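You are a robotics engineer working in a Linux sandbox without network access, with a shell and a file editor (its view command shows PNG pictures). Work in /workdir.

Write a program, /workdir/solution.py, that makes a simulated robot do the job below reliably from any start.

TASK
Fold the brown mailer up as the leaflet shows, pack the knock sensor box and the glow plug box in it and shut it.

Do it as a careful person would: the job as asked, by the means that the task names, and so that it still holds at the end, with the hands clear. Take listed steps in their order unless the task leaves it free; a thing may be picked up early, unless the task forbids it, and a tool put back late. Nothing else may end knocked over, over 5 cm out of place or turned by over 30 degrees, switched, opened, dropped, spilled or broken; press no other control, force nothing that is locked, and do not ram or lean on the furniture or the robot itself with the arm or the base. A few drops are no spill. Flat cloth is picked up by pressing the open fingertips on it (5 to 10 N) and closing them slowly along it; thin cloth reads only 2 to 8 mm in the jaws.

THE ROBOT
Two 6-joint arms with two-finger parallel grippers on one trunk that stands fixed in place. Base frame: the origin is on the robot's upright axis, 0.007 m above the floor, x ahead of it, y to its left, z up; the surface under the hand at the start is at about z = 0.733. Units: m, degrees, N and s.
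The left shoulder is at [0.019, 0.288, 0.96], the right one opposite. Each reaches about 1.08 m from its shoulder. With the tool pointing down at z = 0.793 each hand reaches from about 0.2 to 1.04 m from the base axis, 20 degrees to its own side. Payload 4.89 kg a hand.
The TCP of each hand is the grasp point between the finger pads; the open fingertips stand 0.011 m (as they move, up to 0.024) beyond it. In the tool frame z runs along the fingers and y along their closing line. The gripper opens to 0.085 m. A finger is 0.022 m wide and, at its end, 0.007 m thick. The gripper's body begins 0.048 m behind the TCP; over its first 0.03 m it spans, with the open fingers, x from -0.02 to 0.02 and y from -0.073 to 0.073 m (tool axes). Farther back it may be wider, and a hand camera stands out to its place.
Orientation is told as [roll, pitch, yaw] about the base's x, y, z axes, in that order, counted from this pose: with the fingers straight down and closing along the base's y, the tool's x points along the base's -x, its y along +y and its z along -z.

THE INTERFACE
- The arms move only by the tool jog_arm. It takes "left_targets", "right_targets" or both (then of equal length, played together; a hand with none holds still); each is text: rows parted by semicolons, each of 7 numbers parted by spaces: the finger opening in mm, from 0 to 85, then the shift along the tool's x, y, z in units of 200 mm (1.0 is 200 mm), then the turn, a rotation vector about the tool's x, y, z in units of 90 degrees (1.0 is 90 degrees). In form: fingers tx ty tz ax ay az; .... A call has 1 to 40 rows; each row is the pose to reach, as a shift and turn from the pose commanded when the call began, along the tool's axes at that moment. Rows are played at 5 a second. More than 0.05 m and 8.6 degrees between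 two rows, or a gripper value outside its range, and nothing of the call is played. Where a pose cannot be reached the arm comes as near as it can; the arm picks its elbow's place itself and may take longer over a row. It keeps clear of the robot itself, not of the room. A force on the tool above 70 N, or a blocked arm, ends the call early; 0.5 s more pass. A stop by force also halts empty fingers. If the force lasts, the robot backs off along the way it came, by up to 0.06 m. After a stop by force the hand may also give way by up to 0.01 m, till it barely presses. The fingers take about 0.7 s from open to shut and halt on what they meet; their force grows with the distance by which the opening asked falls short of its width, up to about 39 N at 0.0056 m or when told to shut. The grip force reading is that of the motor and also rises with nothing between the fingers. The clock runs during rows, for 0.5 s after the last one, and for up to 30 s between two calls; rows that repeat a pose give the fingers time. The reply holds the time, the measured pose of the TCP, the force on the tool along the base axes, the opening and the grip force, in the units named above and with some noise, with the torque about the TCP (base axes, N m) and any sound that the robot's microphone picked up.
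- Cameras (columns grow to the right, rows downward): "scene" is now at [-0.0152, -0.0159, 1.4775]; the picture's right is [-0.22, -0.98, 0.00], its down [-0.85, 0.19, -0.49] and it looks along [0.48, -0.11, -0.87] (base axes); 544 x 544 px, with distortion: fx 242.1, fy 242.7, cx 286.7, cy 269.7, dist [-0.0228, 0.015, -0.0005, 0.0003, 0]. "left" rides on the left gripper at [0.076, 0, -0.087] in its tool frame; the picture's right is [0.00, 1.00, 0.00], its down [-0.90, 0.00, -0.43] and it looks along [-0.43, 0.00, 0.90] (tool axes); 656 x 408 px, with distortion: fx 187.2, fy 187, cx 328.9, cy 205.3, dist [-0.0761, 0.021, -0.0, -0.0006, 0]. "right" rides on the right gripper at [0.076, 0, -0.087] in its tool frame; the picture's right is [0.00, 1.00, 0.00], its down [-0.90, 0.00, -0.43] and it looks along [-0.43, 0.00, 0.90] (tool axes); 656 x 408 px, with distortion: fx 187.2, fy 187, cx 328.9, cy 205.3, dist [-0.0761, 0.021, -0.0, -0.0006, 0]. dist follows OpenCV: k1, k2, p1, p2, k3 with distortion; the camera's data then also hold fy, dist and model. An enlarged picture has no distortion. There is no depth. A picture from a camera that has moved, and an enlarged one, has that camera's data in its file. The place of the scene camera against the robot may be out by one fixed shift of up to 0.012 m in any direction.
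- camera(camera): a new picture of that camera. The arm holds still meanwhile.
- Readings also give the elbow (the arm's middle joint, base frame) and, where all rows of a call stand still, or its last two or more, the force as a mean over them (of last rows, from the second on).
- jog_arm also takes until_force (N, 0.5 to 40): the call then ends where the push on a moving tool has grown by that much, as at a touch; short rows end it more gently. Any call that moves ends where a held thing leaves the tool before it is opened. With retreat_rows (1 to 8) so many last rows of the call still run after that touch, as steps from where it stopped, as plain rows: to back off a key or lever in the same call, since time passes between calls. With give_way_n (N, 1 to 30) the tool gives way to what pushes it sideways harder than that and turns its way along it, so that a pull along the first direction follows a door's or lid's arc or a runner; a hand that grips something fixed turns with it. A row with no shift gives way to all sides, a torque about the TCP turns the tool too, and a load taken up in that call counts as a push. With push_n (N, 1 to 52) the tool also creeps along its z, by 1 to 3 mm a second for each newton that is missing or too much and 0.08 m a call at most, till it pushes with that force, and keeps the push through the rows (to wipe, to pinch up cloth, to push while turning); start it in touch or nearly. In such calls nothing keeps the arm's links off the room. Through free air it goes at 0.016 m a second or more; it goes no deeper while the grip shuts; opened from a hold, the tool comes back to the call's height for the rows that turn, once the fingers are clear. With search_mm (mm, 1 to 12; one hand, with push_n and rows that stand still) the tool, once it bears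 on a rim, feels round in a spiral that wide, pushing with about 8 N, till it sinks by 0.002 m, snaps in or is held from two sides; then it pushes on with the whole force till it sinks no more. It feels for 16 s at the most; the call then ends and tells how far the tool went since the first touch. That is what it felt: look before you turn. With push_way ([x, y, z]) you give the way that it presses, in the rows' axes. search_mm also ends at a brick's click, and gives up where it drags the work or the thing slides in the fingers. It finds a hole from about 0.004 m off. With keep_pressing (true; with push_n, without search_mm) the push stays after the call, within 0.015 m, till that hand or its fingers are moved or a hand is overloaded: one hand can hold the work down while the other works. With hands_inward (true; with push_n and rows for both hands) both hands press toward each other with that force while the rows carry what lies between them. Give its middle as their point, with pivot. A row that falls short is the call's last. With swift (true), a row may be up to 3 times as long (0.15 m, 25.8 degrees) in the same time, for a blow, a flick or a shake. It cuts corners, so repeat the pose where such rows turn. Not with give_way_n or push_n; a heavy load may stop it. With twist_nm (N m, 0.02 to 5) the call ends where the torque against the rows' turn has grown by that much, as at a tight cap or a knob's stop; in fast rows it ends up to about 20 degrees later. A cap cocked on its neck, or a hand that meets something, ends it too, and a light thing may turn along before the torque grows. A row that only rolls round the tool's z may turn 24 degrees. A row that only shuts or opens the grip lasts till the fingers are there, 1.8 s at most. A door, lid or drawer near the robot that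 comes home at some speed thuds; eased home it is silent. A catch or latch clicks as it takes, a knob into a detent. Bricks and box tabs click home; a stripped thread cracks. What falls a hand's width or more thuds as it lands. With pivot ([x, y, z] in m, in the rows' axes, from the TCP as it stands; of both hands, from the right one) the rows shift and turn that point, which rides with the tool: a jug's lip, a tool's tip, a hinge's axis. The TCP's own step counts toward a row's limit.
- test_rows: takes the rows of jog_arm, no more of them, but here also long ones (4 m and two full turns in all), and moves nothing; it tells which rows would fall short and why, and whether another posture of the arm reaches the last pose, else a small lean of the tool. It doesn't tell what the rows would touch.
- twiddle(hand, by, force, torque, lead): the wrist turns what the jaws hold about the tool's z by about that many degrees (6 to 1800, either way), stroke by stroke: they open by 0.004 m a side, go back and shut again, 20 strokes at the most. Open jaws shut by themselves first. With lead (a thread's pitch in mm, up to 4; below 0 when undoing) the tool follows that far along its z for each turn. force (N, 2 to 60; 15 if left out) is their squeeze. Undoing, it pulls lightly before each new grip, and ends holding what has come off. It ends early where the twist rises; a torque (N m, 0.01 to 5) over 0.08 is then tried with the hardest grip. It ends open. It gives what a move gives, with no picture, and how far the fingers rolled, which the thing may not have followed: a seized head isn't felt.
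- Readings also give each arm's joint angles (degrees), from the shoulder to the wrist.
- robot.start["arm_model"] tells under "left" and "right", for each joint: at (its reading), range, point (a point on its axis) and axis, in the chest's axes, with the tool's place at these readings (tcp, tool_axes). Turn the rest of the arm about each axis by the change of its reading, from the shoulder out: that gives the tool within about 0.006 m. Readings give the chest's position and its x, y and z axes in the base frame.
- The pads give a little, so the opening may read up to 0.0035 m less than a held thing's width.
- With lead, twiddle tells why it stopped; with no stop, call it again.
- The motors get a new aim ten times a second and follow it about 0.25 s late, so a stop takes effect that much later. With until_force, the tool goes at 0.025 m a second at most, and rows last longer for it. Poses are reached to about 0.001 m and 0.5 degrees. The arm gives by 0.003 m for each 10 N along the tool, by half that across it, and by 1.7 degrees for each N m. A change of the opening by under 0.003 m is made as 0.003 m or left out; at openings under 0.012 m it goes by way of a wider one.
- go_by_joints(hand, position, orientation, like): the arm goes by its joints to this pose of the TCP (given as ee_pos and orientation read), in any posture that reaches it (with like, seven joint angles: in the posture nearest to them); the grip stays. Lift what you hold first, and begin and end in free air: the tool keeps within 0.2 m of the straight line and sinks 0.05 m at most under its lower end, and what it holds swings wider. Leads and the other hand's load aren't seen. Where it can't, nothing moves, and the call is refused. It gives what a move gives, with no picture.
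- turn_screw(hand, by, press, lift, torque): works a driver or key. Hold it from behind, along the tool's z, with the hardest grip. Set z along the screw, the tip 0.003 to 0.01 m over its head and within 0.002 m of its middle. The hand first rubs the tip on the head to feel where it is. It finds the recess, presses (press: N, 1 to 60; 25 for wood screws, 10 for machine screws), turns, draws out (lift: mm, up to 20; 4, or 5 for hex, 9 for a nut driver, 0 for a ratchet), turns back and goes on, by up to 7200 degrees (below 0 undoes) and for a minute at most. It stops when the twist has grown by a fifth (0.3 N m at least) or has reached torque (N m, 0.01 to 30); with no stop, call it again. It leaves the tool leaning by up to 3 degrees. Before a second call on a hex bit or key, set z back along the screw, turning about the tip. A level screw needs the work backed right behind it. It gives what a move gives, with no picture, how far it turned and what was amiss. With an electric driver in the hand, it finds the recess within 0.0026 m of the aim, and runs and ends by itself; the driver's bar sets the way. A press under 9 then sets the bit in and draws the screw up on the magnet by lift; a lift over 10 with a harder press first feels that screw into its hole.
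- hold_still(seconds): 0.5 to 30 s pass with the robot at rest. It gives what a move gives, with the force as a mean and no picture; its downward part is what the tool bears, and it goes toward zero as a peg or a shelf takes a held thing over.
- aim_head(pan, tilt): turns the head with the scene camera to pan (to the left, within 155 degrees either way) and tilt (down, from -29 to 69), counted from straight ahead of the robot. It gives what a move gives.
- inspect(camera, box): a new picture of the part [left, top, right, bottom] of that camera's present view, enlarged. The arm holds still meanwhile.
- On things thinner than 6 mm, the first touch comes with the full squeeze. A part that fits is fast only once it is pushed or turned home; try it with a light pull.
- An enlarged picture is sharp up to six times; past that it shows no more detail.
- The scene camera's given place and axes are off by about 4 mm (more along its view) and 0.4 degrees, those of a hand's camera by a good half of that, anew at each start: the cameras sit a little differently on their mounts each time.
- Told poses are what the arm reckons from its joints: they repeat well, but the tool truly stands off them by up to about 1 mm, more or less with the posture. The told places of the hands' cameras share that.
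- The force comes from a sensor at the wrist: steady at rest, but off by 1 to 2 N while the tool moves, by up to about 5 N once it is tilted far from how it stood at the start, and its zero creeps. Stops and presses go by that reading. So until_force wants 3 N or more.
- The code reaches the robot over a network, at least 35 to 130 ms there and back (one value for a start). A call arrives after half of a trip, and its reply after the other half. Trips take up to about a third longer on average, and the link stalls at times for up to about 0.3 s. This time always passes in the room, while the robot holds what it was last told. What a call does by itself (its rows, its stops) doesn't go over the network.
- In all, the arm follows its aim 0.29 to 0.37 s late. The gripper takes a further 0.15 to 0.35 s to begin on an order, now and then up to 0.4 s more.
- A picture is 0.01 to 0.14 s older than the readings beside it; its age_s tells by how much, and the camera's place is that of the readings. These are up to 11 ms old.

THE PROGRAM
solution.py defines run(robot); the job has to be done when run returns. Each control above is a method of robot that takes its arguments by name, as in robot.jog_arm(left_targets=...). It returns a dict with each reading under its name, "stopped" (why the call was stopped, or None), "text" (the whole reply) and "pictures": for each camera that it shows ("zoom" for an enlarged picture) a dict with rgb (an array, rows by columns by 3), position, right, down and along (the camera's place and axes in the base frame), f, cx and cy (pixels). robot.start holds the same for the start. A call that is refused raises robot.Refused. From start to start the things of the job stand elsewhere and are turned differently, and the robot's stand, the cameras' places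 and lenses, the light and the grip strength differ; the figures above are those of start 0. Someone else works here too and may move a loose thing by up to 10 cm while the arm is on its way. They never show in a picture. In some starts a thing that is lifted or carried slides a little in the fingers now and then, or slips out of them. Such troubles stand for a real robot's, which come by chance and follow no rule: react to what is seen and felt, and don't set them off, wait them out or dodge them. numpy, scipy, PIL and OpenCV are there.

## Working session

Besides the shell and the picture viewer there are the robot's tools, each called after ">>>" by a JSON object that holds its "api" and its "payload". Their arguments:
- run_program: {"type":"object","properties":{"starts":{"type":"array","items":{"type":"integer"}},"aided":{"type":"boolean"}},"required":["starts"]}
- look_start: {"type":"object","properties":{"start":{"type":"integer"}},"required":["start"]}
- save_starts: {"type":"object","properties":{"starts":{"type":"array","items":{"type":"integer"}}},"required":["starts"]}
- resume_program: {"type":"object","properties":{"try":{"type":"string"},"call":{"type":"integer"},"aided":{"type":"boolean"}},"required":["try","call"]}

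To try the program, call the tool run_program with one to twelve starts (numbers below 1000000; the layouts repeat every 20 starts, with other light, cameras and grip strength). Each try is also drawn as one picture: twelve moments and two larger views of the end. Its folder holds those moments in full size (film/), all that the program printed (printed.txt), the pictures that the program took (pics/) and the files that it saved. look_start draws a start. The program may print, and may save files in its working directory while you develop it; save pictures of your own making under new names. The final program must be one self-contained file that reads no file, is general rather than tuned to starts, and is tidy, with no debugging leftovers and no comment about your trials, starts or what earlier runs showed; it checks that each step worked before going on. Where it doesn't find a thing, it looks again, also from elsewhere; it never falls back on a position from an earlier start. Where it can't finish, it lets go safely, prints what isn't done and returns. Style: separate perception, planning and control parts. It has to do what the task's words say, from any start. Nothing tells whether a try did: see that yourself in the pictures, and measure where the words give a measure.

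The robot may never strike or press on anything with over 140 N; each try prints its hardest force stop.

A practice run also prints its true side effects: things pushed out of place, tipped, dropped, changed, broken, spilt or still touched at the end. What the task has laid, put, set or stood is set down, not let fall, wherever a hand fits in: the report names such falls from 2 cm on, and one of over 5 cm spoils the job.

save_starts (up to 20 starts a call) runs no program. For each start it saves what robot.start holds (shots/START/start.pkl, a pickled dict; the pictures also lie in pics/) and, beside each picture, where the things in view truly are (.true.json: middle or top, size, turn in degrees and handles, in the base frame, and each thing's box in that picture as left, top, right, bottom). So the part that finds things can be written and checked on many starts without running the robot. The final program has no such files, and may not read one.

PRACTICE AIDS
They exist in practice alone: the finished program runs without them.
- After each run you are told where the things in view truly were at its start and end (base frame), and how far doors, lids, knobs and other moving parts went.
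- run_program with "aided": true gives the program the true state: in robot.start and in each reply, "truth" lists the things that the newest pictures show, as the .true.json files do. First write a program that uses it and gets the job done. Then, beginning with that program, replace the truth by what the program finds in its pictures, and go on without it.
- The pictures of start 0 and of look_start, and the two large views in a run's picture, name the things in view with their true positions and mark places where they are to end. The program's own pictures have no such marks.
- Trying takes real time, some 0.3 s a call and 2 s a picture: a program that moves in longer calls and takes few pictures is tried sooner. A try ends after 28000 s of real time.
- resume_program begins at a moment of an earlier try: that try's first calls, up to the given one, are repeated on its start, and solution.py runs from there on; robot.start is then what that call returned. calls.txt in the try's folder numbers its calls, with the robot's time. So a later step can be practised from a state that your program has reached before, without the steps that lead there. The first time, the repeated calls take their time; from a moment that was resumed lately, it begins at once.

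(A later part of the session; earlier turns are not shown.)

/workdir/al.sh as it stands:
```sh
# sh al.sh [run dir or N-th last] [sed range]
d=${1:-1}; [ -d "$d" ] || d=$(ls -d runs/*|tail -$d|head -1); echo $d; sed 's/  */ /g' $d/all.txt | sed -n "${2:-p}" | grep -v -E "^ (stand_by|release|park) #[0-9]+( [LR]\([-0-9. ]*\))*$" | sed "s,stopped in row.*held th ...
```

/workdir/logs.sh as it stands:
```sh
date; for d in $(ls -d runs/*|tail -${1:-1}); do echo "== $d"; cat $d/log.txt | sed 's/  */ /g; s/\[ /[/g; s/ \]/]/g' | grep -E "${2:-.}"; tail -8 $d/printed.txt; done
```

>>> {"api": "run_program", "payload": {"starts": [27,32,42,33,37,34], "aided": true}}

```text
start 27: the program ran to its end; ended at 264 s after 132 calls; force stops 0; side effects: none; picture: runs/045_start27/film.png
truly, at the start (base frame, m): brown mailer middle [0.728, 0.071, 0.747], turned -37.0 degrees; knock sensor box middle [0.793, -0.299, 0.754], turned -10.0 degrees; brown mailer inside top [0.731, 0.074, 0.748], turned -37.0 degrees; glow plug box middle [0.61, 0.31, 0.756], turned -40.0 degrees; brown mailer left lid wing middle [0.753, 0.271, 0.747], turned to 0.0 degrees (shut 90.0, open 0.0); brown mailer left back ear middle [0.692, 0.207, 0.747], turned to 0.0 degrees (shut 90.0, open 0.0); caliper pad middle [0.785, -0.444, 0.793], turned -83.0 degrees; brown mailer right front ear middle [0.764, -0.064, 0.747], turned to -0.0 degrees (shut 90.0, open 0.0); brown mailer left inner wall middle [0.577, 0.185, 0.747], turned to 0.0 degrees (shut 90.0, open 0.0); brown mailer left wall top middle [0.604, 0.164, 0.747], turned to 0.0 degrees (shut 90.0, open 0.0); caliper pad middle [0.849, -0.436, 0.793], turned 97.0 degrees; brown mailer left outer wall middle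 [0.632, 0.143, 0.747], turned to -0.0 degrees (shut 90.0, open 0.0); pad holder middle [0.817, -0.44, 0.757], turned -83.0 degrees; brown mailer front wall middle [0.676, 0.001, 0.747], turned to 0.0 degrees (shut 90.0, open 0.0); brown mailer lid middle [0.833, 0.211, 0.747], turned to -0.0 degrees (shut 90.0, open 0.0); brown mailer tuck flap middle [0.883, 0.277, 0.747], turned to -0.0 degrees (shut 90.0, open 0.0)
truly, at the end (base frame, m): brown mailer middle [0.549, 0.115, 0.747], turned -69.0 degrees; knock sensor box middle [0.793, -0.299, 0.754], turned -10.0 degrees; brown mailer inside top [0.553, 0.116, 0.748], turned -69.0 degrees; glow plug box middle [0.746, 0.39, 0.756], turned 6.0 degrees; brown mailer left inner wall middle [0.48, 0.291, 0.747], turned to 0.0 degrees (shut 90.0, open 0.0); brown mailer left lid wing middle [0.645, 0.26, 0.826], turned to -0.8 degrees (shut 90.0, open 0.0); brown mailer left wall top middle [0.492, 0.259, 0.747], turned to 0.0 degrees (shut 90.0, open 0.0); brown mailer left front ear middle [0.445, 0.184, 0.778], turned to -44.2 degrees (shut 90.0, open 0.0); brown mailer left back ear middle [0.579, 0.244, 0.77], turned to 0.0 degrees (shut 90.0, open 0.0); brown mailer left outer wall middle [0.505, 0.226, 0.747], turned to 0.0 degrees (shut 90.0, open 0.0); brown mailer lid middle [0.682, 0.166, 0.826], turned to -17.3 degrees (shut 90.0, open 0.0); brown mailer tuck flap middle [0.746, 0.192, 0.871], turned to -1.0 degrees (shut 90.0, open 0.0); brown mailer front wall middle [0.498, 0.095, 0.778], turned to 94.3 degrees (shut 90.0, open 0.0); brown mailer back wall middle [0.62, 0.142, 0.771], turned to 50.5 degrees (shut 90.0, open 0.0)
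truly, parts that move: brown mailer left lid wing turns from 90 (shut) to 0 (open) degrees: 0 at the start, -0.9 to 0.4 on the way, -0.8 at the end; brown mailer left back ear turns from 90 (shut) to 0 (open) degrees: 0 at the start, 0 to 0 on the way, 0 at the end; brown mailer right front ear turns from 90 (shut) to 0 (open) degrees: -0 at the start, -78.9 to -0 on the way, -44.2 at the end; brown mailer left inner wall turns from 90 (shut) to 0 (open) degrees: 0 at the start, 0 to 0 on the way, 0 at the end; brown mailer left wall top turns from 90 (shut) to 0 (open) degrees: 0 at the start, 0 to 0 on the way, 0 at the end; brown mailer left outer wall turns from 90 (shut) to 0 (open) degrees: -0 at the start, -0 to -0 on the way, 0 at the end; brown mailer front wall turns from 90 (shut) to 0 (open) degrees: 0 at the start, -0.1 to 161.7 on the way, 94.3 at the end; brown mailer lid turns from 90 (shut) to 0 (open) degrees: -0 at the start, -47.7 to 10.4 on the way, -17.3 at the end
Trying to fold the back wall up: a pose is out of reach.
Letting go: a pose is out of reach.
Trying to fold the back wall up: a pose is out of reach.
Letting go: a pose is out of reach.
Trying to fold the back wall up: the mailer has moved.
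Trying to fold the back wall up: the mailer has moved.
Stopped: 4 tries to fold the back wall up failed. Not done: fold the back wall up; make room for the sides; fold the right front ear in; fold the right back ear in; fold the left front ear in; fold the left back ear in; lift the left inner wall; lift the left outer wall; roll the left inner wall over; lift the right inner wall; lift the right outer wall; roll the right inner wall over; pack the knock sensor box; pack the glow plug box; fold the right wing in; fold the left wing in; fold the tuck; shut the lid.

start 32: the program ran to its end; ended at 723 s after 334 calls; force stops 0; side effects: none; picture: runs/045_start32/film.png
truly, at the start (base frame, m): brown mailer middle [0.511, -0.116, 0.751], turned -7.0 degrees; knock sensor box middle [0.575, -0.298, 0.758], turned 163.0 degrees; brown mailer inside top [0.511, -0.112, 0.752], turned -7.0 degrees; glow plug box middle [0.533, 0.229, 0.76], turned -14.0 degrees; brown mailer tuck flap middle [0.54, 0.139, 0.751], turned to -0.0 degrees (shut 90.0, open 0.0); brown mailer lid middle [0.531, 0.057, 0.751], turned to -0.0 degrees (shut 90.0, open 0.0); brown mailer right lid wing middle [0.631, 0.046, 0.751], turned to 0.0 degrees (shut 90.0, open 0.0); brown mailer left lid wing middle [0.431, 0.069, 0.751], turned to 0.0 degrees (shut 90.0, open 0.0); brown mailer back wall middle [0.521, -0.029, 0.751], turned to -0.0 degrees (shut 90.0, open 0.0); brown mailer right back ear middle [0.63, -0.043, 0.751], turned to 0.0 degrees (shut 90.0, open 0.0); brown mailer left back ear middle [0.412, -0.018, 0.751], turned to 0.0 degrees (shut 90.0, open 0.0); caliper pad middle [0.581, -0.545, 0.797], turned 95.0 degrees; leaflet middle [0.904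, -0.488, 0.882], turned -85.0 degrees; caliper pad middle [0.517, -0.55, 0.797], turned -85.0 degrees; pad holder middle [0.549, -0.548, 0.761], turned -85.0 degrees; brown mailer right outer wall middle [0.63, -0.13, 0.751], turned to -0.0 degrees (shut 90.0, open 0.0)
truly, at the end (base frame, m): brown mailer middle [0.444, -0.085, 0.751], turned -88.0 degrees; knock sensor box middle [0.458, -0.084, 0.761], turned -88.0 degrees; brown mailer inside top [0.448, -0.084, 0.752], turned -88.0 degrees; glow plug box middle [0.42, -0.086, 0.763], turned -87.0 degrees; lift table pump lever middle [0.539, 0.605, 1.026], turned to -0.0 degrees (shut 0.0, open 28.0); caliper pad middle [0.517, -0.55, 0.797], turned -85.0 degrees; brown mailer right wall top middle [0.447, -0.17, 0.814], turned to 90.0 degrees (shut 90.0, open 0.0); caliper pad middle [0.581, -0.545, 0.797], turned 95.0 degrees; pad holder middle [0.549, -0.548, 0.761], turned -85.0 degrees; brown mailer right outer wall middle [0.447, -0.173, 0.783], turned to 89.6 degrees (shut 90.0, open 0.0); brown mailer right front ear middle [0.415, -0.171, 0.781], turned to 89.5 degrees (shut 90.0, open 0.0); brown mailer right inner wall middle [0.447, -0.166, 0.783], turned to 89.4 degrees (shut 90.0, open 0.0); brown mailer right lid wing middle [0.447, -0.157, 0.789], turned to 100.6 degrees (shut 90.0, open 0.0); brown mailer right back ear middle [0.478, -0.168, 0.781], turned to 89.5 degrees (shut 90.0, open 0.0); lift table release valve middle [0.655, 0.653, 0.844], turned to -0.0 degrees (shut 0.0, open 90.0); brown mailer lid middle [0.444, -0.085, 0.812], turned to 91.0 degrees (shut 90.0, open 0.0)
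truly, parts that move: brown mailer tuck flap turns from 90 (shut) to 0 (open) degrees: -0 at the start, -8.7 to 107.3 on the way, 88.6 at the end; brown mailer lid turns from 90 (shut) to 0 (open) degrees: -0 at the start, -73.8 to 91 on the way, 91 at the end; brown mailer right lid wing turns from 90 (shut) to 0 (open) degrees: 0 at the start, -1 to 171.4 on the way, 100.6 at the end; brown mailer left lid wing turns from 90 (shut) to 0 (open) degrees: 0 at the start, 0 to 172 on the way, 101.7 at the end; brown mailer back wall turns from 90 (shut) to 0 (open) degrees: -0 at the start, -0 to 106.8 on the way, 91.1 at the end; brown mailer right back ear turns from 90 (shut) to 0 (open) degrees: 0 at the start, -78.8 to 145.2 on the way, 89.5 at the end; brown mailer left back ear turns from 90 (shut) to 0 (open) degrees: 0 at the start, -78.8 to 146.8 on the way, 89.5 at the end; brown mailer right outer wall turns from 90 (shut) to 0 (open) degrees: -0 at the start, -0 to 90.5 on the way, 89.6 at the end
The mailer is folded, packed and shut.

start 42: the program ran to its end; ended at 328 s after 174 calls; force stops 0; side effects: none; picture: runs/045_start42/film.png
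truly, at the start (base frame, m): brown mailer middle [0.435, -0.027, 0.75], turned -122.0 degrees; knock sensor box middle [0.472, -0.336, 0.758], turned -69.0 degrees; brown mailer inside top [0.438, -0.029, 0.752], turned -122.0 degrees; glow plug box middle [0.497, 0.257, 0.759], turned 68.0 degrees; brown mailer right lid wing middle [0.529, -0.205, 0.75], turned to 0.0 degrees (shut 90.0, open 0.0); brown mailer tuck flap middle [0.652, -0.164, 0.75], turned to -0.0 degrees (shut 90.0, open 0.0); brown mailer lid middle [0.582, -0.12, 0.75], turned to -0.0 degrees (shut 90.0, open 0.0); brown mailer right back ear middle [0.449, -0.166, 0.75], turned to 0.0 degrees (shut 90.0, open 0.0); brown mailer left inner wall middle [0.536, 0.133, 0.75], turned to 0.0 degrees (shut 90.0, open 0.0); leaflet middle [0.8, -0.446, 0.881], turned -89.0 degrees; brown mailer back wall middle [0.509, -0.074, 0.75], turned to -0.0 degrees (shut 90.0, open 0.0); caliper pad middle [0.474, -0.481, 0.796], turned 91.0 degrees; brown mailer left wall top middle [0.517, 0.104, 0.75], turned to 0.0 degrees (shut 90.0, open 0.0); brown mailer left lid wing middle [0.636, -0.036, 0.75], turned to 0.0 degrees (shut 90.0, open 0.0); leaflet middle [0.806, 0.0, 0.881], turned -90.0 degrees; brown mailer left outer wall middle [0.499, 0.075, 0.75], turned to -0.0 degrees (shut 90.0, open 0.0)
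truly, at the end (base frame, m): brown mailer middle [0.409, 0.008, 0.75], turned -91.0 degrees; knock sensor box middle [0.472, -0.336, 0.758], turned -69.0 degrees; brown mailer inside top [0.413, 0.008, 0.752], turned -91.0 degrees; glow plug box middle [0.493, 0.291, 0.759], turned 174.0 degrees; lift table pump lever middle [0.513, 0.67, 1.025], turned to -0.0 degrees (shut 0.0, open 28.0); caliper pad middle [0.41, -0.481, 0.796], turned -89.0 degrees; caliper pad middle [0.474, -0.481, 0.796], turned 91.0 degrees; pad holder middle [0.442, -0.481, 0.761], turned -89.0 degrees; brown mailer left lid wing middle [0.506, 0.107, 0.854], turned to 0.2 degrees (shut 90.0, open 0.0); brown mailer left inner wall middle [0.412, 0.197, 0.75], turned to 0.0 degrees (shut 90.0, open 0.0); brown mailer right lid wing middle [0.503, -0.094, 0.854], turned to -0.2 degrees (shut 90.0, open 0.0); brown mailer right inner wall middle [0.407, -0.181, 0.75], turned to 0.0 degrees (shut 90.0, open 0.0); brown mailer left wall top middle [0.411, 0.163, 0.75], turned to -0.0 degrees (shut 90.0, open 0.0); brown mailer right wall top middle [0.407, -0.147, 0.75], turned to -0.0 degrees (shut 90.0, open 0.0); brown mailer left back ear middle [0.485, 0.11, 0.78], turned to -44.2 degrees (shut 90.0, open 0.0); brown mailer left front ear middle [0.339, 0.112, 0.782], turned to -44.4 degrees (shut 90.0, open 0.0)
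truly, parts that move: brown mailer right lid wing turns from 90 (shut) to 0 (open) degrees: 0 at the start, -1.3 to 0 on the way, -0.2 at the end; brown mailer tuck flap turns from 90 (shut) to 0 (open) degrees: -0 at the start, -0 to 89.4 on the way, 20.6 at the end; brown mailer lid turns from 90 (shut) to 0 (open) degrees: -0 at the start, -75.7 to 9.9 on the way, -40.8 at the end; brown mailer right back ear turns from 90 (shut) to 0 (open) degrees: 0 at the start, -78.7 to 0 on the way, -44.2 at the end; brown mailer left inner wall turns from 90 (shut) to 0 (open) degrees: 0 at the start, 0 to 0.2 on the way, 0 at the end; brown mailer back wall turns from 90 (shut) to 0 (open) degrees: -0 at the start, -0 to 110 on the way, 88.5 at the end; brown mailer left wall top turns from 90 (shut) to 0 (open) degrees: 0 at the start, -0.2 to 0 on the way, -0 at the end; brown mailer left lid wing turns from 90 (shut) to 0 (open) degrees: 0 at the start, 0 to 0.8 on the way, 0.2 at the end
Trying to fold the right front ear in: a pose is out of reach.
Trying to fold the right front ear in: a pose is out of reach.
Trying to fold the right front ear in: a pose is out of reach.
Trying to fold the right front ear in: a pose is out of reach.
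Stopped: 4 tries to fold the right front ear in failed. Not done: fold the right front ear in; fold the right back ear in; fold the left front ear in; fold the left back ear in; lift the left inner wall; lift the left outer wall; roll the left inner wall over; lift the right inner wall; lift the right outer wall; roll the right inner wall over; pack the knock sensor box; pack the glow plug box; fold the right wing in; fold the left wing in; fold the tuck; shut the lid.

start 33: the program ran to its end; ended at 718 s after 336 calls; force stops 0; side effects: none; picture: runs/045_start33/film.png
truly, at the start (base frame, m): brown mailer middle [0.474, -0.114, 0.751], turned -83.0 degrees; knock sensor box middle [0.65, -0.353, 0.759], turned 179.0 degrees; brown mailer inside top [0.478, -0.113, 0.753], turned -83.0 degrees; glow plug box middle [0.671, 0.133, 0.76], turned 126.0 degrees; brown mailer right inner wall middle [0.498, -0.301, 0.751], turned to 0.0 degrees (shut 90.0, open 0.0); brown mailer right wall top middle [0.493, -0.267, 0.751], turned to 0.0 degrees (shut 90.0, open 0.0); brown mailer right outer wall middle [0.489, -0.233, 0.751], turned to -0.0 degrees (shut 90.0, open 0.0); brown mailer right back ear middle [0.574, -0.212, 0.751], turned to 0.0 degrees (shut 90.0, open 0.0); brown mailer right front ear middle [0.402, -0.233, 0.751], turned to -0.0 degrees (shut 90.0, open 0.0); caliper pad middle [0.522, -0.605, 0.797], turned -91.0 degrees; caliper pad middle [0.586, -0.606, 0.797], turned 89.0 degrees; brown mailer left inner wall middle [0.451, 0.074, 0.751], turned to 0.0 degrees (shut 90.0, open 0.0); brown mailer left back ear middle [0.547, 0.006, 0.751], turned to 0.0 degrees (shut 90.0, open 0.0); pad holder middle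 [0.554, -0.605, 0.762], turned -91.0 degrees; brown mailer right lid wing middle [0.66, -0.192, 0.751], turned to 0.0 degrees (shut 90.0, open 0.0); brown mailer left wall top middle [0.456, 0.04, 0.751], turned to 0.0 degrees (shut 90.0, open 0.0)
truly, at the end (base frame, m): brown mailer middle [0.459, -0.122, 0.751], turned -89.0 degrees; knock sensor box middle [0.476, -0.122, 0.762], turned -88.0 degrees; brown mailer inside top [0.463, -0.122, 0.753], turned -89.0 degrees; glow plug box middle [0.436, -0.124, 0.763], turned 92.0 degrees; lift table pump lever middle [0.66, 0.543, 1.026], turned to -0.0 degrees (shut 0.0, open 28.0); brown mailer right wall top middle [0.46, -0.207, 0.814], turned to 90.3 degrees (shut 90.0, open 0.0); brown mailer right outer wall middle [0.46, -0.21, 0.783], turned to 89.6 degrees (shut 90.0, open 0.0); brown mailer right front ear middle [0.428, -0.207, 0.782], turned to 89.5 degrees (shut 90.0, open 0.0); brown mailer right inner wall middle [0.46, -0.203, 0.783], turned to 89.1 degrees (shut 90.0, open 0.0); brown mailer right lid wing middle [0.461, -0.194, 0.789], turned to 101.6 degrees (shut 90.0, open 0.0); brown mailer right back ear middle [0.491, -0.207, 0.781], turned to 89.5 degrees (shut 90.0, open 0.0); caliper pad middle [0.522, -0.605, 0.797], turned -91.0 degrees; brown mailer lid middle [0.459, -0.122, 0.812], turned to 91.2 degrees (shut 90.0, open 0.0); caliper pad middle [0.586, -0.606, 0.797], turned 89.0 degrees; pad holder middle [0.554, -0.605, 0.762], turned -91.0 degrees; brown mailer front wall middle [0.402, -0.123, 0.782], turned to 89.2 degrees (shut 90.0, open 0.0)
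truly, parts that move: brown mailer right inner wall turns from 90 (shut) to 0 (open) degrees: 0 at the start, 0 to 136.2 on the way, 89.1 at the end; brown mailer right wall top turns from 90 (shut) to 0 (open) degrees: 0 at the start, -3.1 to 91.6 on the way, 90.3 at the end; brown mailer right outer wall turns from 90 (shut) to 0 (open) degrees: -0 at the start, -0 to 90.5 on the way, 89.6 at the end; brown mailer right back ear turns from 90 (shut) to 0 (open) degrees: 0 at the start, -78.8 to 147.6 on the way, 89.5 at the end; brown mailer right front ear turns from 90 (shut) to 0 (open) degrees: -0 at the start, -78.9 to 147.7 on the way, 89.5 at the end; brown mailer left inner wall turns from 90 (shut) to 0 (open) degrees: 0 at the start, 0 to 135.3 on the way, 88.8 at the end; brown mailer left back ear turns from 90 (shut) to 0 (open) degrees: 0 at the start, -78.8 to 149.5 on the way, 89.5 at the end; brown mailer right lid wing turns from 90 (shut) to 0 (open) degrees: 0 at the start, -0.9 to 172 on the way, 101.6 at the end
The mailer is folded, packed and shut.

start 37: the program ran to its end; ended at 280 s after 130 calls; force stops 0; side effects: none; picture: runs/045_start37/film.png
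truly, at the start (base frame, m): brown mailer middle [0.439, -0.043, 0.746], turned -72.0 degrees; knock sensor box middle [0.44, -0.424, 0.753], turned 162.0 degrees; brown mailer inside top [0.443, -0.042, 0.747], turned -72.0 degrees; glow plug box middle [0.492, 0.248, 0.755], turned -175.0 degrees; brown mailer left lid wing middle [0.575, 0.106, 0.746], turned to 0.0 degrees (shut 90.0, open 0.0); brown mailer left back ear middle [0.488, 0.088, 0.746], turned to 0.0 degrees (shut 90.0, open 0.0); leaflet middle [0.804, -0.569, 0.877], turned -97.0 degrees; brown mailer left inner wall middle [0.381, 0.137, 0.746], turned to 0.0 degrees (shut 90.0, open 0.0); brown mailer left wall top middle [0.392, 0.105, 0.746], turned to 0.0 degrees (shut 90.0, open 0.0); brown mailer left outer wall middle [0.403, 0.071, 0.746], turned to -0.0 degrees (shut 90.0, open 0.0); brown mailer lid middle [0.605, 0.011, 0.746], turned to -0.0 degrees (shut 90.0, open 0.0); brown mailer back wall middle [0.523, -0.016, 0.746], turned to -0.0 degrees (shut 90.0, open 0.0); brown mailer tuck flap middle [0.684, 0.036, 0.746], turned to -0.0 degrees (shut 90.0, open 0.0); brown mailer left front ear middle [0.323, 0.035, 0.746], turned to -0.0 degrees (shut 90.0, open 0.0); brown mailer right inner wall middle [0.498, -0.223, 0.746], turned to 0.0 degrees (shut 90.0, open 0.0); caliper pad middle [0.477, -0.559, 0.792], turned 83.0 degrees
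truly, at the end (base frame, m): brown mailer middle [0.434, -0.073, 0.746], turned -90.0 degrees; knock sensor box middle [0.44, -0.424, 0.753], turned 162.0 degrees; brown mailer inside top [0.438, -0.073, 0.747], turned -90.0 degrees; glow plug box middle [0.492, 0.248, 0.755], turned -175.0 degrees; lift table pump lever middle [0.668, 0.576, 1.021], turned to -0.0 degrees (shut 0.0, open 28.0); brown mailer right lid wing middle [0.527, -0.173, 0.853], turned to 0.2 degrees (shut 90.0, open 0.0); caliper pad middle [0.413, -0.552, 0.792], turned -97.0 degrees; caliper pad middle [0.477, -0.559, 0.792], turned 83.0 degrees; pad holder middle [0.445, -0.555, 0.756], turned -97.0 degrees; brown mailer right inner wall middle [0.432, -0.262, 0.746], turned to 0.0 degrees (shut 90.0, open 0.0); brown mailer right wall top middle [0.432, -0.227, 0.746], turned to -0.0 degrees (shut 90.0, open 0.0); brown mailer right front ear middle [0.361, -0.175, 0.777], turned to -44.2 degrees (shut 90.0, open 0.0); brown mailer right back ear middle [0.507, -0.177, 0.775], turned to -39.8 degrees (shut 90.0, open 0.0); brown mailer right outer wall middle [0.433, -0.193, 0.746], turned to 0.0 degrees (shut 90.0, open 0.0); brown mailer tuck flap middle [0.58, -0.074, 0.916], turned to -5.5 degrees (shut 90.0, open 0.0); brown mailer lid middle [0.527, -0.073, 0.852], turned to -34.7 degrees (shut 90.0, open 0.0)
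truly, parts that move: brown mailer left lid wing turns from 90 (shut) to 0 (open) degrees: 0 at the start, -0.9 to 0 on the way, -0.6 at the end; brown mailer left back ear turns from 90 (shut) to 0 (open) degrees: 0 at the start, -74.6 to 0 on the way, -39.8 at the end; brown mailer left inner wall turns from 90 (shut) to 0 (open) degrees: 0 at the start, 0 to 0.1 on the way, 0 at the end; brown mailer left wall top turns from 90 (shut) to 0 (open) degrees: 0 at the start, 0 to 0 on the way, -0 at the end; brown mailer left outer wall turns from 90 (shut) to 0 (open) degrees: -0 at the start, -0 to 0.3 on the way, 0.1 at the end; brown mailer lid turns from 90 (shut) to 0 (open) degrees: -0 at the start, -71.1 to 9.2 on the way, -34.7 at the end; brown mailer back wall turns from 90 (shut) to 0 (open) degrees: -0 at the start, -0 to 107 on the way, 86.9 at the end; brown mailer tuck flap turns from 90 (shut) to 0 (open) degrees: -0 at the start, -21.4 to 90 on the way, -5.5 at the end
Trying to fold the right front ear in: a pose is out of reach.
Trying to fold the right front ear in: a pose is out of reach.
Trying to fold the right front ear in: a pose is out of reach.
Trying to fold the right front ear in: a pose is out of reach.
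Stopped: 4 tries to fold the right front ear in failed. Not done: fold the right front ear in; fold the right back ear in; fold the left front ear in; fold the left back ear in; lift the left inner wall; lift the left outer wall; roll the left inner wall over; lift the right inner wall; lift the right outer wall; roll the right inner wall over; pack the knock sensor box; pack the glow plug box; fold the right wing in; fold the left wing in; fold the tuck; shut the lid.

start 34: the program ran to its end; ended at 779 s after 370 calls; force stops 1, the hardest at 70 N; side effects: none; picture: runs/045_start34/film.png
truly, at the start (base frame, m): brown mailer middle [0.451, 0.044, 0.739], turned 172.0 degrees; knock sensor box middle [0.325, -0.334, 0.746], turned 132.0 degrees; brown mailer inside top [0.45, 0.041, 0.74], turned 172.0 degrees; glow plug box middle [0.386, 0.259, 0.748], turned -58.0 degrees; brown mailer left lid wing middle [0.525, -0.143, 0.739], turned to 0.0 degrees (shut 90.0, open 0.0); brown mailer left back ear middle [0.548, -0.057, 0.739], turned to 0.0 degrees (shut 90.0, open 0.0); brown mailer lid middle [0.426, -0.128, 0.739], turned to -0.0 degrees (shut 90.0, open 0.0); brown mailer tuck flap middle [0.415, -0.21, 0.739], turned to -0.0 degrees (shut 90.0, open 0.0); leaflet middle [0.822, -0.041, 0.87], turned -95.0 degrees; brown mailer left inner wall middle [0.638, 0.018, 0.739], turned to 0.0 degrees (shut 90.0, open 0.0); brown mailer left wall top middle [0.604, 0.023, 0.739], turned to 0.0 degrees (shut 90.0, open 0.0); brown mailer back wall middle [0.438, -0.043, 0.739], turned to -0.0 degrees (shut 90.0, open 0.0); brown mailer left outer wall middle [0.57, 0.028, 0.739], turned to -0.0 degrees (shut 90.0, open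 0.0); brown mailer front wall middle [0.463, 0.131, 0.739], turned to 0.0 degrees (shut 90.0, open 0.0); brown mailer left front ear middle [0.572, 0.115, 0.739], turned to -0.0 degrees (shut 90.0, open 0.0); brown mailer right lid wing middle [0.327, -0.114, 0.739], turned to 0.0 degrees (shut 90.0, open 0.0)
truly, at the end (base frame, m): brown mailer middle [0.455, -0.041, 0.739], turned -89.0 degrees; knock sensor box middle [0.473, -0.043, 0.749], turned 93.0 degrees; brown mailer inside top [0.459, -0.041, 0.74], turned -89.0 degrees; glow plug box middle [0.433, -0.043, 0.751], turned -87.0 degrees; lift table pump lever middle [0.579, 0.609, 1.014], turned to -0.0 degrees (shut 0.0, open 28.0); caliper pad middle [0.439, -0.533, 0.785], turned 86.0 degrees; caliper pad middle [0.375, -0.529, 0.785], turned -94.0 degrees; pad holder middle [0.407, -0.531, 0.749], turned -94.0 degrees; brown mailer right wall top middle [0.456, -0.126, 0.802], turned to 88.8 degrees (shut 90.0, open 0.0); brown mailer right outer wall middle [0.456, -0.129, 0.771], turned to 89.6 degrees (shut 90.0, open 0.0); brown mailer right front ear middle [0.425, -0.126, 0.769], turned to 89.5 degrees (shut 90.0, open 0.0); brown mailer right inner wall middle [0.456, -0.122, 0.771], turned to 90.5 degrees (shut 90.0, open 0.0); brown mailer right lid wing middle [0.457, -0.113, 0.777], turned to 101.6 degrees (shut 90.0, open 0.0); brown mailer right back ear middle [0.487, -0.125, 0.769], turned to 89.5 degrees (shut 90.0, open 0.0); lift table release valve middle [0.701, 0.638, 0.832], turned to -0.0 degrees (shut 0.0, open 90.0); leaflet middle [0.767, -0.528, 0.87], turned -94.0 degrees
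truly, parts that move: brown mailer left lid wing turns from 90 (shut) to 0 (open) degrees: 0 at the start, -0.1 to 172 on the way, 101.6 at the end; brown mailer left back ear turns from 90 (shut) to 0 (open) degrees: 0 at the start, -78.8 to 144.3 on the way, 89.5 at the end; brown mailer lid turns from 90 (shut) to 0 (open) degrees: -0 at the start, -74.1 to 91.2 on the way, 91.2 at the end; brown mailer tuck flap turns from 90 (shut) to 0 (open) degrees: -0 at the start, -0 to 106.2 on the way, 88.4 at the end; brown mailer left inner wall turns from 90 (shut) to 0 (open) degrees: 0 at the start, 0 to 133 on the way, 89.6 at the end; brown mailer left wall top turns from 90 (shut) to 0 (open) degrees: 0 at the start, -3.1 to 91.2 on the way, 89.8 at the end; brown mailer back wall turns from 90 (shut) to 0 (open) degrees: -0 at the start, -0 to 107.7 on the way, 91.2 at the end; brown mailer left outer wall turns from 90 (shut) to 0 (open) degrees: -0 at the start, -0 to 90.4 on the way, 89.6 at the end
Trying to lift the front wall: stopped in row 4 (right hand): the force on the tool passed its limit at 70 N (the readings are from after the stop); the commanded pose is now the measured one.
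The mailer is folded, packed and shut.
```

```bash
cd /workdir && sh logs.sh 6 '!!|limit|fold back|shut lid|lay blank' | cut -c1-160 | grep -v "^Trying\|^Stopped"
```

```text
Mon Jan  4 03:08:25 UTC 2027
== runs/045_start27
#17 lay blank square t78 q0.99 (-1.4 -0.5 -0.0|-0.2)
!!#92 Trying to fold the back wall up: a pose is out of reach.
!!#93 Letting go: a pose is out of reach.
!!#107 Trying to fold the back wall up: a pose is out of reach.
!!#108 Letting go: a pose is out of reach.
!!#118 Trying to fold the back wall up: the mailer has moved.
!!#128 Trying to fold the back wall up: the mailer has moved.
!!#131 Stopped: 4 tries to fold the back wall up failed. Not done: fold the back wall up; make room for the sides; fold the right front ear in; fold the right b
Letting go: a pose is out of reach.
Letting go: a pose is out of reach.
== runs/045_start32
#17 lay blank square t92 q0.99 (0.6 -0.0 0.2|-0.1)
#97 fold back wall up t224 =91,-40,5,-44,-44 q0.97 (0.7 -0.1 0.2|-0.2)
#314 shut lid t720 q0.99 (1.4 -0.4 0.2|-0.0) rw 90/101 lw 90/102 fw 96/89
!!#333 The mailer is folded, packed and shut.
The mailer is folded, packed and shut.
== runs/045_start33
#17 lay blank square t52 q0.99 (0.2 1.0 -0.8|0.2)
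#81 fold back wall up t199 =93,-38,18,-44,-44 q0.98 (0.6 1.1 -0.8|0.2)
#316 shut lid t715 q1.00 (0.7 0.9 -0.8|0.3) rw 90/102 fw 95/89 l 85/91 lw 90/102
!!#335 The mailer is folded, packed and shut.
The mailer is folded, packed and shut.
== runs/045_start34
#17 lay blank square t123 q0.99 (-0.0 -0.2 0.3|0.6)
 >> #83 ['stopped in row 4 (right hand): the force on the tool passed its limit at 70 N (the readings are from']
!!#83 Trying to lift the front wall: stopped in row 4 (right hand): the force on the tool passed its limit at 70 N (the readings are from after the stop); the c
#121 fold back wall up t277 =92,-38,17,-44,-44 q0.96 (-0.4 0.4 0.3|0.6) fw 100/95
#350 shut lid t776 q1.00 (0.2 -0.1 0.3|0.7) lw 90/102 lbe 84/90 fw 95/89 rw 90/102
!!#369 The mailer is folded, packed and shut.
The mailer is folded, packed and shut.
== runs/045_start37
#17 lay blank square t47 q0.99 (-0.7 -0.1 -0.0|-0.5)
#75 fold back wall up t196 =88,-34,-6,-40,-40 q0.95 (-0.5 -0.1 -0.0|-0.5) t 5/-6 fw 99/94
!!#98 Trying to fold the right front ear in: a pose is out of reach.
!!#107 Trying to fold the right front ear in: a pose is out of reach.
!!#116 Trying to fold the right front ear in: a pose is out of reach.
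!!#125 Trying to fold the right front ear in: a pose is out of reach.
!!#129 Stopped: 4 tries to fold the right front ear in failed. Not done: fold the right front ear in; fold the right back ear in; fold the left front ear in; fo
== runs/045_start42
#16 lay blank square t72 q0.98 (-0.0 0.2 -1.0|0.1)
#90 fold back wall up t204 =93,-41,21,-44,-44 q0.99 (0.2 0.8 -1.0|0.1) fw 100/95
!!#142 Trying to fold the right front ear in: a pose is out of reach.
!!#151 Trying to fold the right front ear in: a pose is out of reach.
!!#160 Trying to fold the right front ear in: a pose is out of reach.
!!#169 Trying to fold the right front ear in: a pose is out of reach.
!!#173 Stopped: 4 tries to fold the right front ear in failed. Not done: fold the right front ear in; fold the right back ear in; fold the left front ear in; fo
```

```bash
cd /workdir && sh al.sh runs/045_start27 '/> lay the blank/,/#17 lay/p;/> fold the back/,/!!#93/p'; sh al.sh runs/045_start37 '/> fold the back/,/!!#98/p'; sh al.sh runs/045_start34 '/> lay the blank/,/!!#83/p' | grep -v "pick\|carry\|press"; sh al.sh runs/045_start42 '/> make room/,/!!#142/p' | grep -v "pick\|carry\|press"
```

```text
runs/045_start27
> lay the blank square
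 pick #25 L(-239 121 122.9)g49.3
 pick #27 L(-239 120 33.2)g49.3
 pick #28 L(-239 120 12.8)g49.3
 pick #29 L(-239 120 10.0)g23.7
 carry #30 L(-239 120 37.7)g23.7
 carry #31 L(-290 175 41.9)g23.7
 carry #32 L(-184 273 41.7)g23.7
 carry #33 L(-178 265 40.5)g23.7
 carry #34 L(-178 266 13.0)g23.7
 carry #35 L(-178 265 123.2)g29.1
 look #37 q0.97 (-0.9 0.7 -0.0|-0.2)
 slide #38 L(-97 196 113.7) R(124 10 114.0)
 press #39 L(-97 196 11.9) R(124 10 12.2)
 press #40 L(-97 196 3.5)F(1 -1 10) R(124 10 3.9)F(-0 -1 11)
 look #41 q0.96 (-1.2 0.4 -0.0|-0.3)
 slide #43 L(-95 195 3.6)F(-4 -0 12) R(106 -14 3.8)F(5 3 12) x=619 y=151 yaw=-82
 slide #44 L(-95 195 23.5) R(106 -13 24.1)
 look #46 q0.99 (-1.1 -0.6 -0.0|-0.2)
 look #51 q0.99 (-1.4 -0.5 -0.0|-0.2)
#17 lay blank square t78 q0.99 (-1.4 -0.5 -0.0|-0.2)
> fold the back wall up
 fold_back #87 L(-104 149 224.0)
 fold_back #88 L(-104 57 126.0)g2.9F(0 2 -1) bw=88 t=38
 fold_back #89 L(-104 59 116.1)g2.9F(2 3 10) bw=112 l=-46
 release #91 L(-104 59 115.2)g3.2F(1 2 10) R(254 -58 191.6)
 >> #92 ['right hand out of reach, approached as far as the arm can: row 12 (row 12: joint 3 at its end (1 is ']
 fold_back #92 R(116 71 172.7)g46.4F(2 1 -0)
!!#92 Trying to fold the back wall up: a pose is out of reach.
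 >> #93 ['right hand out of reach, approached as far as the arm can: row 6 (row 6: joint 3 at its end (1 is at']
 let_go #93 R(117 73 180.5)F(2 1 -0)
!!#93 Letting go: a pose is out of reach.
runs/045_start37
> fold the back wall up
 fold_back #76 R(103 149 222.9)
 fold_back #77 R(103 55 121.3)g2.7F(1 2 -5) bw=91 l=-1 t=-18
 fold_back #78 R(103 60 113.9)g3.2F(2 6 2) bw=107 l=-40
 release #79 L(-84 -3 106.5) R(103 96 113.2)g2.7F(0 1 2) bw=78 l=-13 rw=-4 t=-17 x=414 y=-73 yaw=-93
 fold_back #81 L(-104 109 171.6)
 fold_back #82 L(-100 96 116.9)g3.2 bw=75 l=-10 row=2 rw=0 x=406 y=-76 yaw=-89 tilt=2
 fold_back #83 L(-102 3 82.3)g3.2F(-2 -4 37) R(103 3 80.8)g3.2F(-0 -5 37) lbe=-23 l=-60 rbe=-23 t=-21 x=435 y=-79 tilt=0
 rest #84 L(-102 -2 70.0)g2.7F(2 -2 14) R(103 -3 68.6)g2.7F(-2 -3 11) lbe=-75 l=-71 rbe=-75 x=440
 fold_back #85 L(-102 78 116.1)g2.7F(4 -1 0) R(104 76 114.8)g2.7F(-3 1 0) bw=88 lbe=-40 l=-35 rbe=-40 x=447 tilt=6
 fold_back #86 L(-107 111 208.9) R(98 118 207.8) row=0 t=-6 x=441 tilt=0
 look #88 q0.95 (-0.5 -0.1 -0.0|-0.5) t 5/-6 fw 99/94
#75 fold back wall up t196 =88,-34,-6,-40,-40 q0.95 (-0.5 -0.1 -0.0|-0.5) t 5/-6 fw 99/94
> make room for the sides
 look #93 q0.95 (-0.5 -0.0 -0.0|-0.5) t 4/-6
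#88 make room for sides t196 q0.95 (-0.5 -0.0 -0.0|-0.5) t 4/-6
> fold the right front ear in
 hold #94 L(-35 1 135.3) fw=94
 press #95 L(-36 1 14.0)
 press #96 L(-36 1 5.3)F(-6 1 43)
 look #97 q0.88 (-0.6 0.1 -0.0|-0.5) t 3/-6 fw 99/94
 >> #98 ['right hand out of reach, approached as far as the arm can: row 8 (row 8: the arm would meet the robo']
 fold_ear #98 R(147 -118 55.4)F(0 -1 -2)
!!#98 Trying to fold the right front ear in: a pose is out of reach.
runs/045_start34
> lay the blank square
 look #49 q0.98 (1.6 0.2 0.3|0.6)
 slide #50 L(-118 -82 113.5) R(25 263 114.5)
 look #54 q0.97 (1.7 0.0 0.3|0.6)
 slide #56 L(-104 -90 3.8)F(-4 3 13) R(11 264 3.7)F(5 -1 10) x=394 y=19 yaw=-134
 slide #57 L(-104 -89 23.8) R(12 265 23.4)
 look #59 q0.98 (0.9 -0.5 0.3|0.6)
 slide #64 L(-191 8 114.0) R(98 196 114.2)
 look #67 q0.97 (1.0 -0.7 0.3|0.5)
 slide #69 L(-182 -11 4.1)F(-3 4 12) R(89 202 3.6)F(3 -5 10) x=383 y=-36 yaw=-92
 slide #70 L(-183 -10 23.6) R(89 202 23.7)
 look #72 q0.99 (-0.1 -0.2 0.3|0.6)
 look #77 q0.99 (-0.0 -0.2 0.3|0.6)
#17 lay blank square t123 q0.99 (-0.0 -0.2 0.3|0.6)
> lift the front wall
 hold #78 L(-12 40 134.8)
 look #81 q0.98 (-0.2 0.0 0.3|0.5)
 lift_edge #82 R(32 -140 0.1)F(0 -3 6)
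 >> #83 ['stopped in row 4 (right hand): the force on the tool passed its limit at 70 N (the readings are from']
 lift_edge #83 L(-12 39 8.6)F(-1 -2 3) R(33 -133 0.5)F(5 -7 29)
!!#83 Trying to lift the front wall: stopped in row 4 (right hand): the force on the tool passed its limit at 70 N (the readings are from after the stop); the commanded p
runs/045_start42
> make room for the sides
 find_carton #106
 look #124 q0.98 (0.1 0.7 -1.0|0.1) fw 101/95
 slide #125 L(-189 10 112.2) R(189 11 112.9)
 look #128 q0.98 (-0.0 0.8 -1.0|0.1) fw 101/95
 >> #129 ['stopped in row 13 (left hand): the force on the tool changed by as much as was asked; the commanded ']
 slide #129 L(-189 12 3.7)F(-0 1 3) R(189 14 3.1)F(1 2 3) x=416
 slide #130 L(-189 12 22.9) R(189 13 22.2)
 look #132 q0.92 (-0.0 0.2 -1.0|0.1) fw 101/95
 look #137 q0.92 (0.2 0.5 -1.0|0.1) fw 100/95
#103 make room for sides t245 q0.92 (0.2 0.5 -1.0|0.1) fw 100/95
> fold the right front ear in
 hold #138 L(-35 1 133.8) bw=89
 look #141 q0.84 (0.6 0.6 -1.0|0.3) fw 101/95
 >> #142 ['right hand out of reach, approached as far as the arm can: row 7 (row 7: the arm would meet the robo']
 fold_ear #142 R(149 -115 65.4)F(-1 -2 0)
!!#142 Trying to fold the right front ear in: a pose is out of reach.
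```

```bash
cd /workdir && for s in 32 33 34 42; do sh al.sh runs/045_start$s '/> fold the back/,/fold back wall up/p' | grep -v "look\|^>"; done; grep -h "out of reach" runs/045_start{27,37}/log.txt | head -1; grep -n "test_rows" dev/*.py | head -3; grep -rh "would meet" runs/0[0-3]*/{log,printed}.txt | cut -c1-400 | head -3
```

```text
runs/045_start32
 fold_back #98 R(104 151 224.6)
 fold_back #99 R(105 57 123.3)g2.9F(-0 2 -4) bw=90 l=1 t=-9
 fold_back #100 R(105 61 116.1)g3.2F(1 2 6) bw=107 l=-40
 release #101 L(-89 -24 106.7) R(105 69 116.8)g2.9F(0 -1 9) bw=101 l=-36 t=-6 x=442 y=-81 yaw=-89
 fold_back #103 L(-102 89 171.3)
 fold_back #104 L(-100 68 117.4)g3.2F(0 1 2) R(105 69 116.4)g3.2F(-1 -2 8) x=440
 fold_back #105 L(-101 -4 81.4)g3.2F(0 2 33) R(105 -3 81.0)g3.2F(-1 -4 29) lbe=-40 l=-68 rbe=-40 x=447
 rest #106 L(-101 -6 75.9)g3.2F(0 0 22) R(104 -4 75.3)g3.2F(-0 -3 19) lbe=-79 l=-74 rbe=-79
 fold_back #107 L(-100 78 117.7)g2.9F(4 1 2) R(105 78 116.7)g2.9F(-3 -5 0) bw=95 lbe=-44 l=-37 rbe=-44 x=450 tilt=2
 fold_back #108 L(-102 116 208.9)g49.7 R(104 116 208.2)g49.7F(-1 -3 -0) bw=91 l=-40 t=5 x=443 y=-84 tilt=0
#97 fold back wall up t224 =91,-40,5,-44,-44 q0.97 (0.7 -0.1 0.2|-0.2)
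runs/045_start33
 fold_back #82 R(102 152 223.6)
 fold_back #83 R(104 59 125.0)g2.7F(0 2 -1) bw=89 t=17
 fold_back #84 R(104 62 116.2)g2.7F(1 4 8) bw=109 l=-43
 release #85 L(-89 -26 105.5)F(-0 -2 -0)
 release #86 L(-259 -16 190.3) R(104 64 115.7)g2.7F(1 2 8) x=457
 fold_back #87 L(-103 86 170.4)
 fold_back #88 L(-103 63 115.8)g2.7 bw=107
 fold_back #89 L(-103 -4 80.2)g3.2F(-8 -1 31) R(103 -3 81.4)g2.7F(-0 -2 30) lbe=-50 l=-71 rbe=-50
 rest #90 L(-103 -5 76.4)g3.2F(-7 -0 25) R(103 -4 77.4)g2.7F(0 -1 23) lbe=-79 l=-75 rbe=-79
 fold_back #91 L(-103 79 116.3)g3.2 R(103 81 117.0)g2.7 bw=97 lbe=-44 l=-39 rbe=-44 x=461
 fold_back #92 L(-102 111 208.1)F(0 -1 -2) R(104 113 208.9) bw=93
#81 fold back wall up t199 =93,-38,18,-44,-44 q0.98 (0.6 1.1 -0.8|0.2)
runs/045_start34
 fold_back #122 R(102 153 225.0)
 fold_back #123 R(103 59 125.0)g2.8 bw=88 t=14
 fold_back #124 R(103 63 116.6)g2.8F(4 4 8) bw=108 l=-42
 release #125 L(-88 -28 106.8) R(103 64 116.5)g2.8F(2 3 8)
 release #126 L(-256 -33 191.5) rw=-2 y=-34
 fold_back #127 L(-103 84 171.5)
 fold_back #128 L(-102 63 117.1)g3.1 bw=106 x=381
 fold_back #129 L(-102 -3 81.5)g3.1F(-4 4 32) R(103 -3 81.1)g3.1F(1 -4 30) lbe=-40 l=-69 rbe=-40 x=383
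 rest #130 L(-102 -4 75.7)g3.1F(-4 2 21) R(103 -4 75.4)g3.1F(1 -4 21) lbe=-79 l=-74 rbe=-79 t=17
 fold_back #131 L(-102 79 117.5)g3.1F(2 -1 -1) R(103 79 117.5)g2.8F(-2 1 -0) bw=94 lbe=-44 l=-38 rbe=-44 rw=-0 x=386 y=-36 tilt=2
 fold_back #132 L(-101 114 209.2) R(105 111 209.8) bw=92 x=383 tilt=0
#121 fold back wall up t277 =92,-38,17,-44,-44 q0.96 (-0.4 0.4 0.3|0.6) fw 100/95
runs/045_start42
 fold_back #91 R(103 155 224.5)
 fold_back #92 R(103 58 124.8)g2.9F(2 1 -0) bw=88 t=19
 fold_back #93 R(103 61 115.7)g2.9F(2 1 10) bw=109 l=-44
 release #94 L(-90 -28 105.9)F(1 2 0)
 fold_back #96 L(-104 85 169.7)g49.7 y=2
 fold_back #97 L(-103 61 115.6)g2.9
 fold_back #98 L(-103 -5 78.5)g2.9F(-2 1 28) R(103 -5 78.7)g2.9F(3 -1 27) lbe=-61 l=-74 rbe=-61
 rest #99 L(-103 -5 76.6)g3.2F(-3 1 27) R(103 -5 76.8)g2.9F(3 -0 26) lbe=-79 l=-76 rbe=-79
 fold_back #100 L(-103 79 116.2)g2.9F(1 0 -2) R(103 79 115.7)g2.9F(-1 -3 0) bw=98 lbe=-44 l=-39 rbe=-44 x=371
 fold_back #101 L(-103 110 208.0)F(-0 0 -2) R(103 109 207.6)F(-1 -2 -0) bw=93 l=-41
#90 fold back wall up t204 =93,-41,21,-44,-44 q0.99 (0.2 0.8 -1.0|0.1) fw 100/95
   >> #92 ['right hand out of reach, approached as far as the arm can: row 12 (row 12: joint 3 at its end (1 is ']
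   >> ["right hand out of reach, approached as far as the arm can: row 8 (row 8: the arm would meet the robot's body; "]
```

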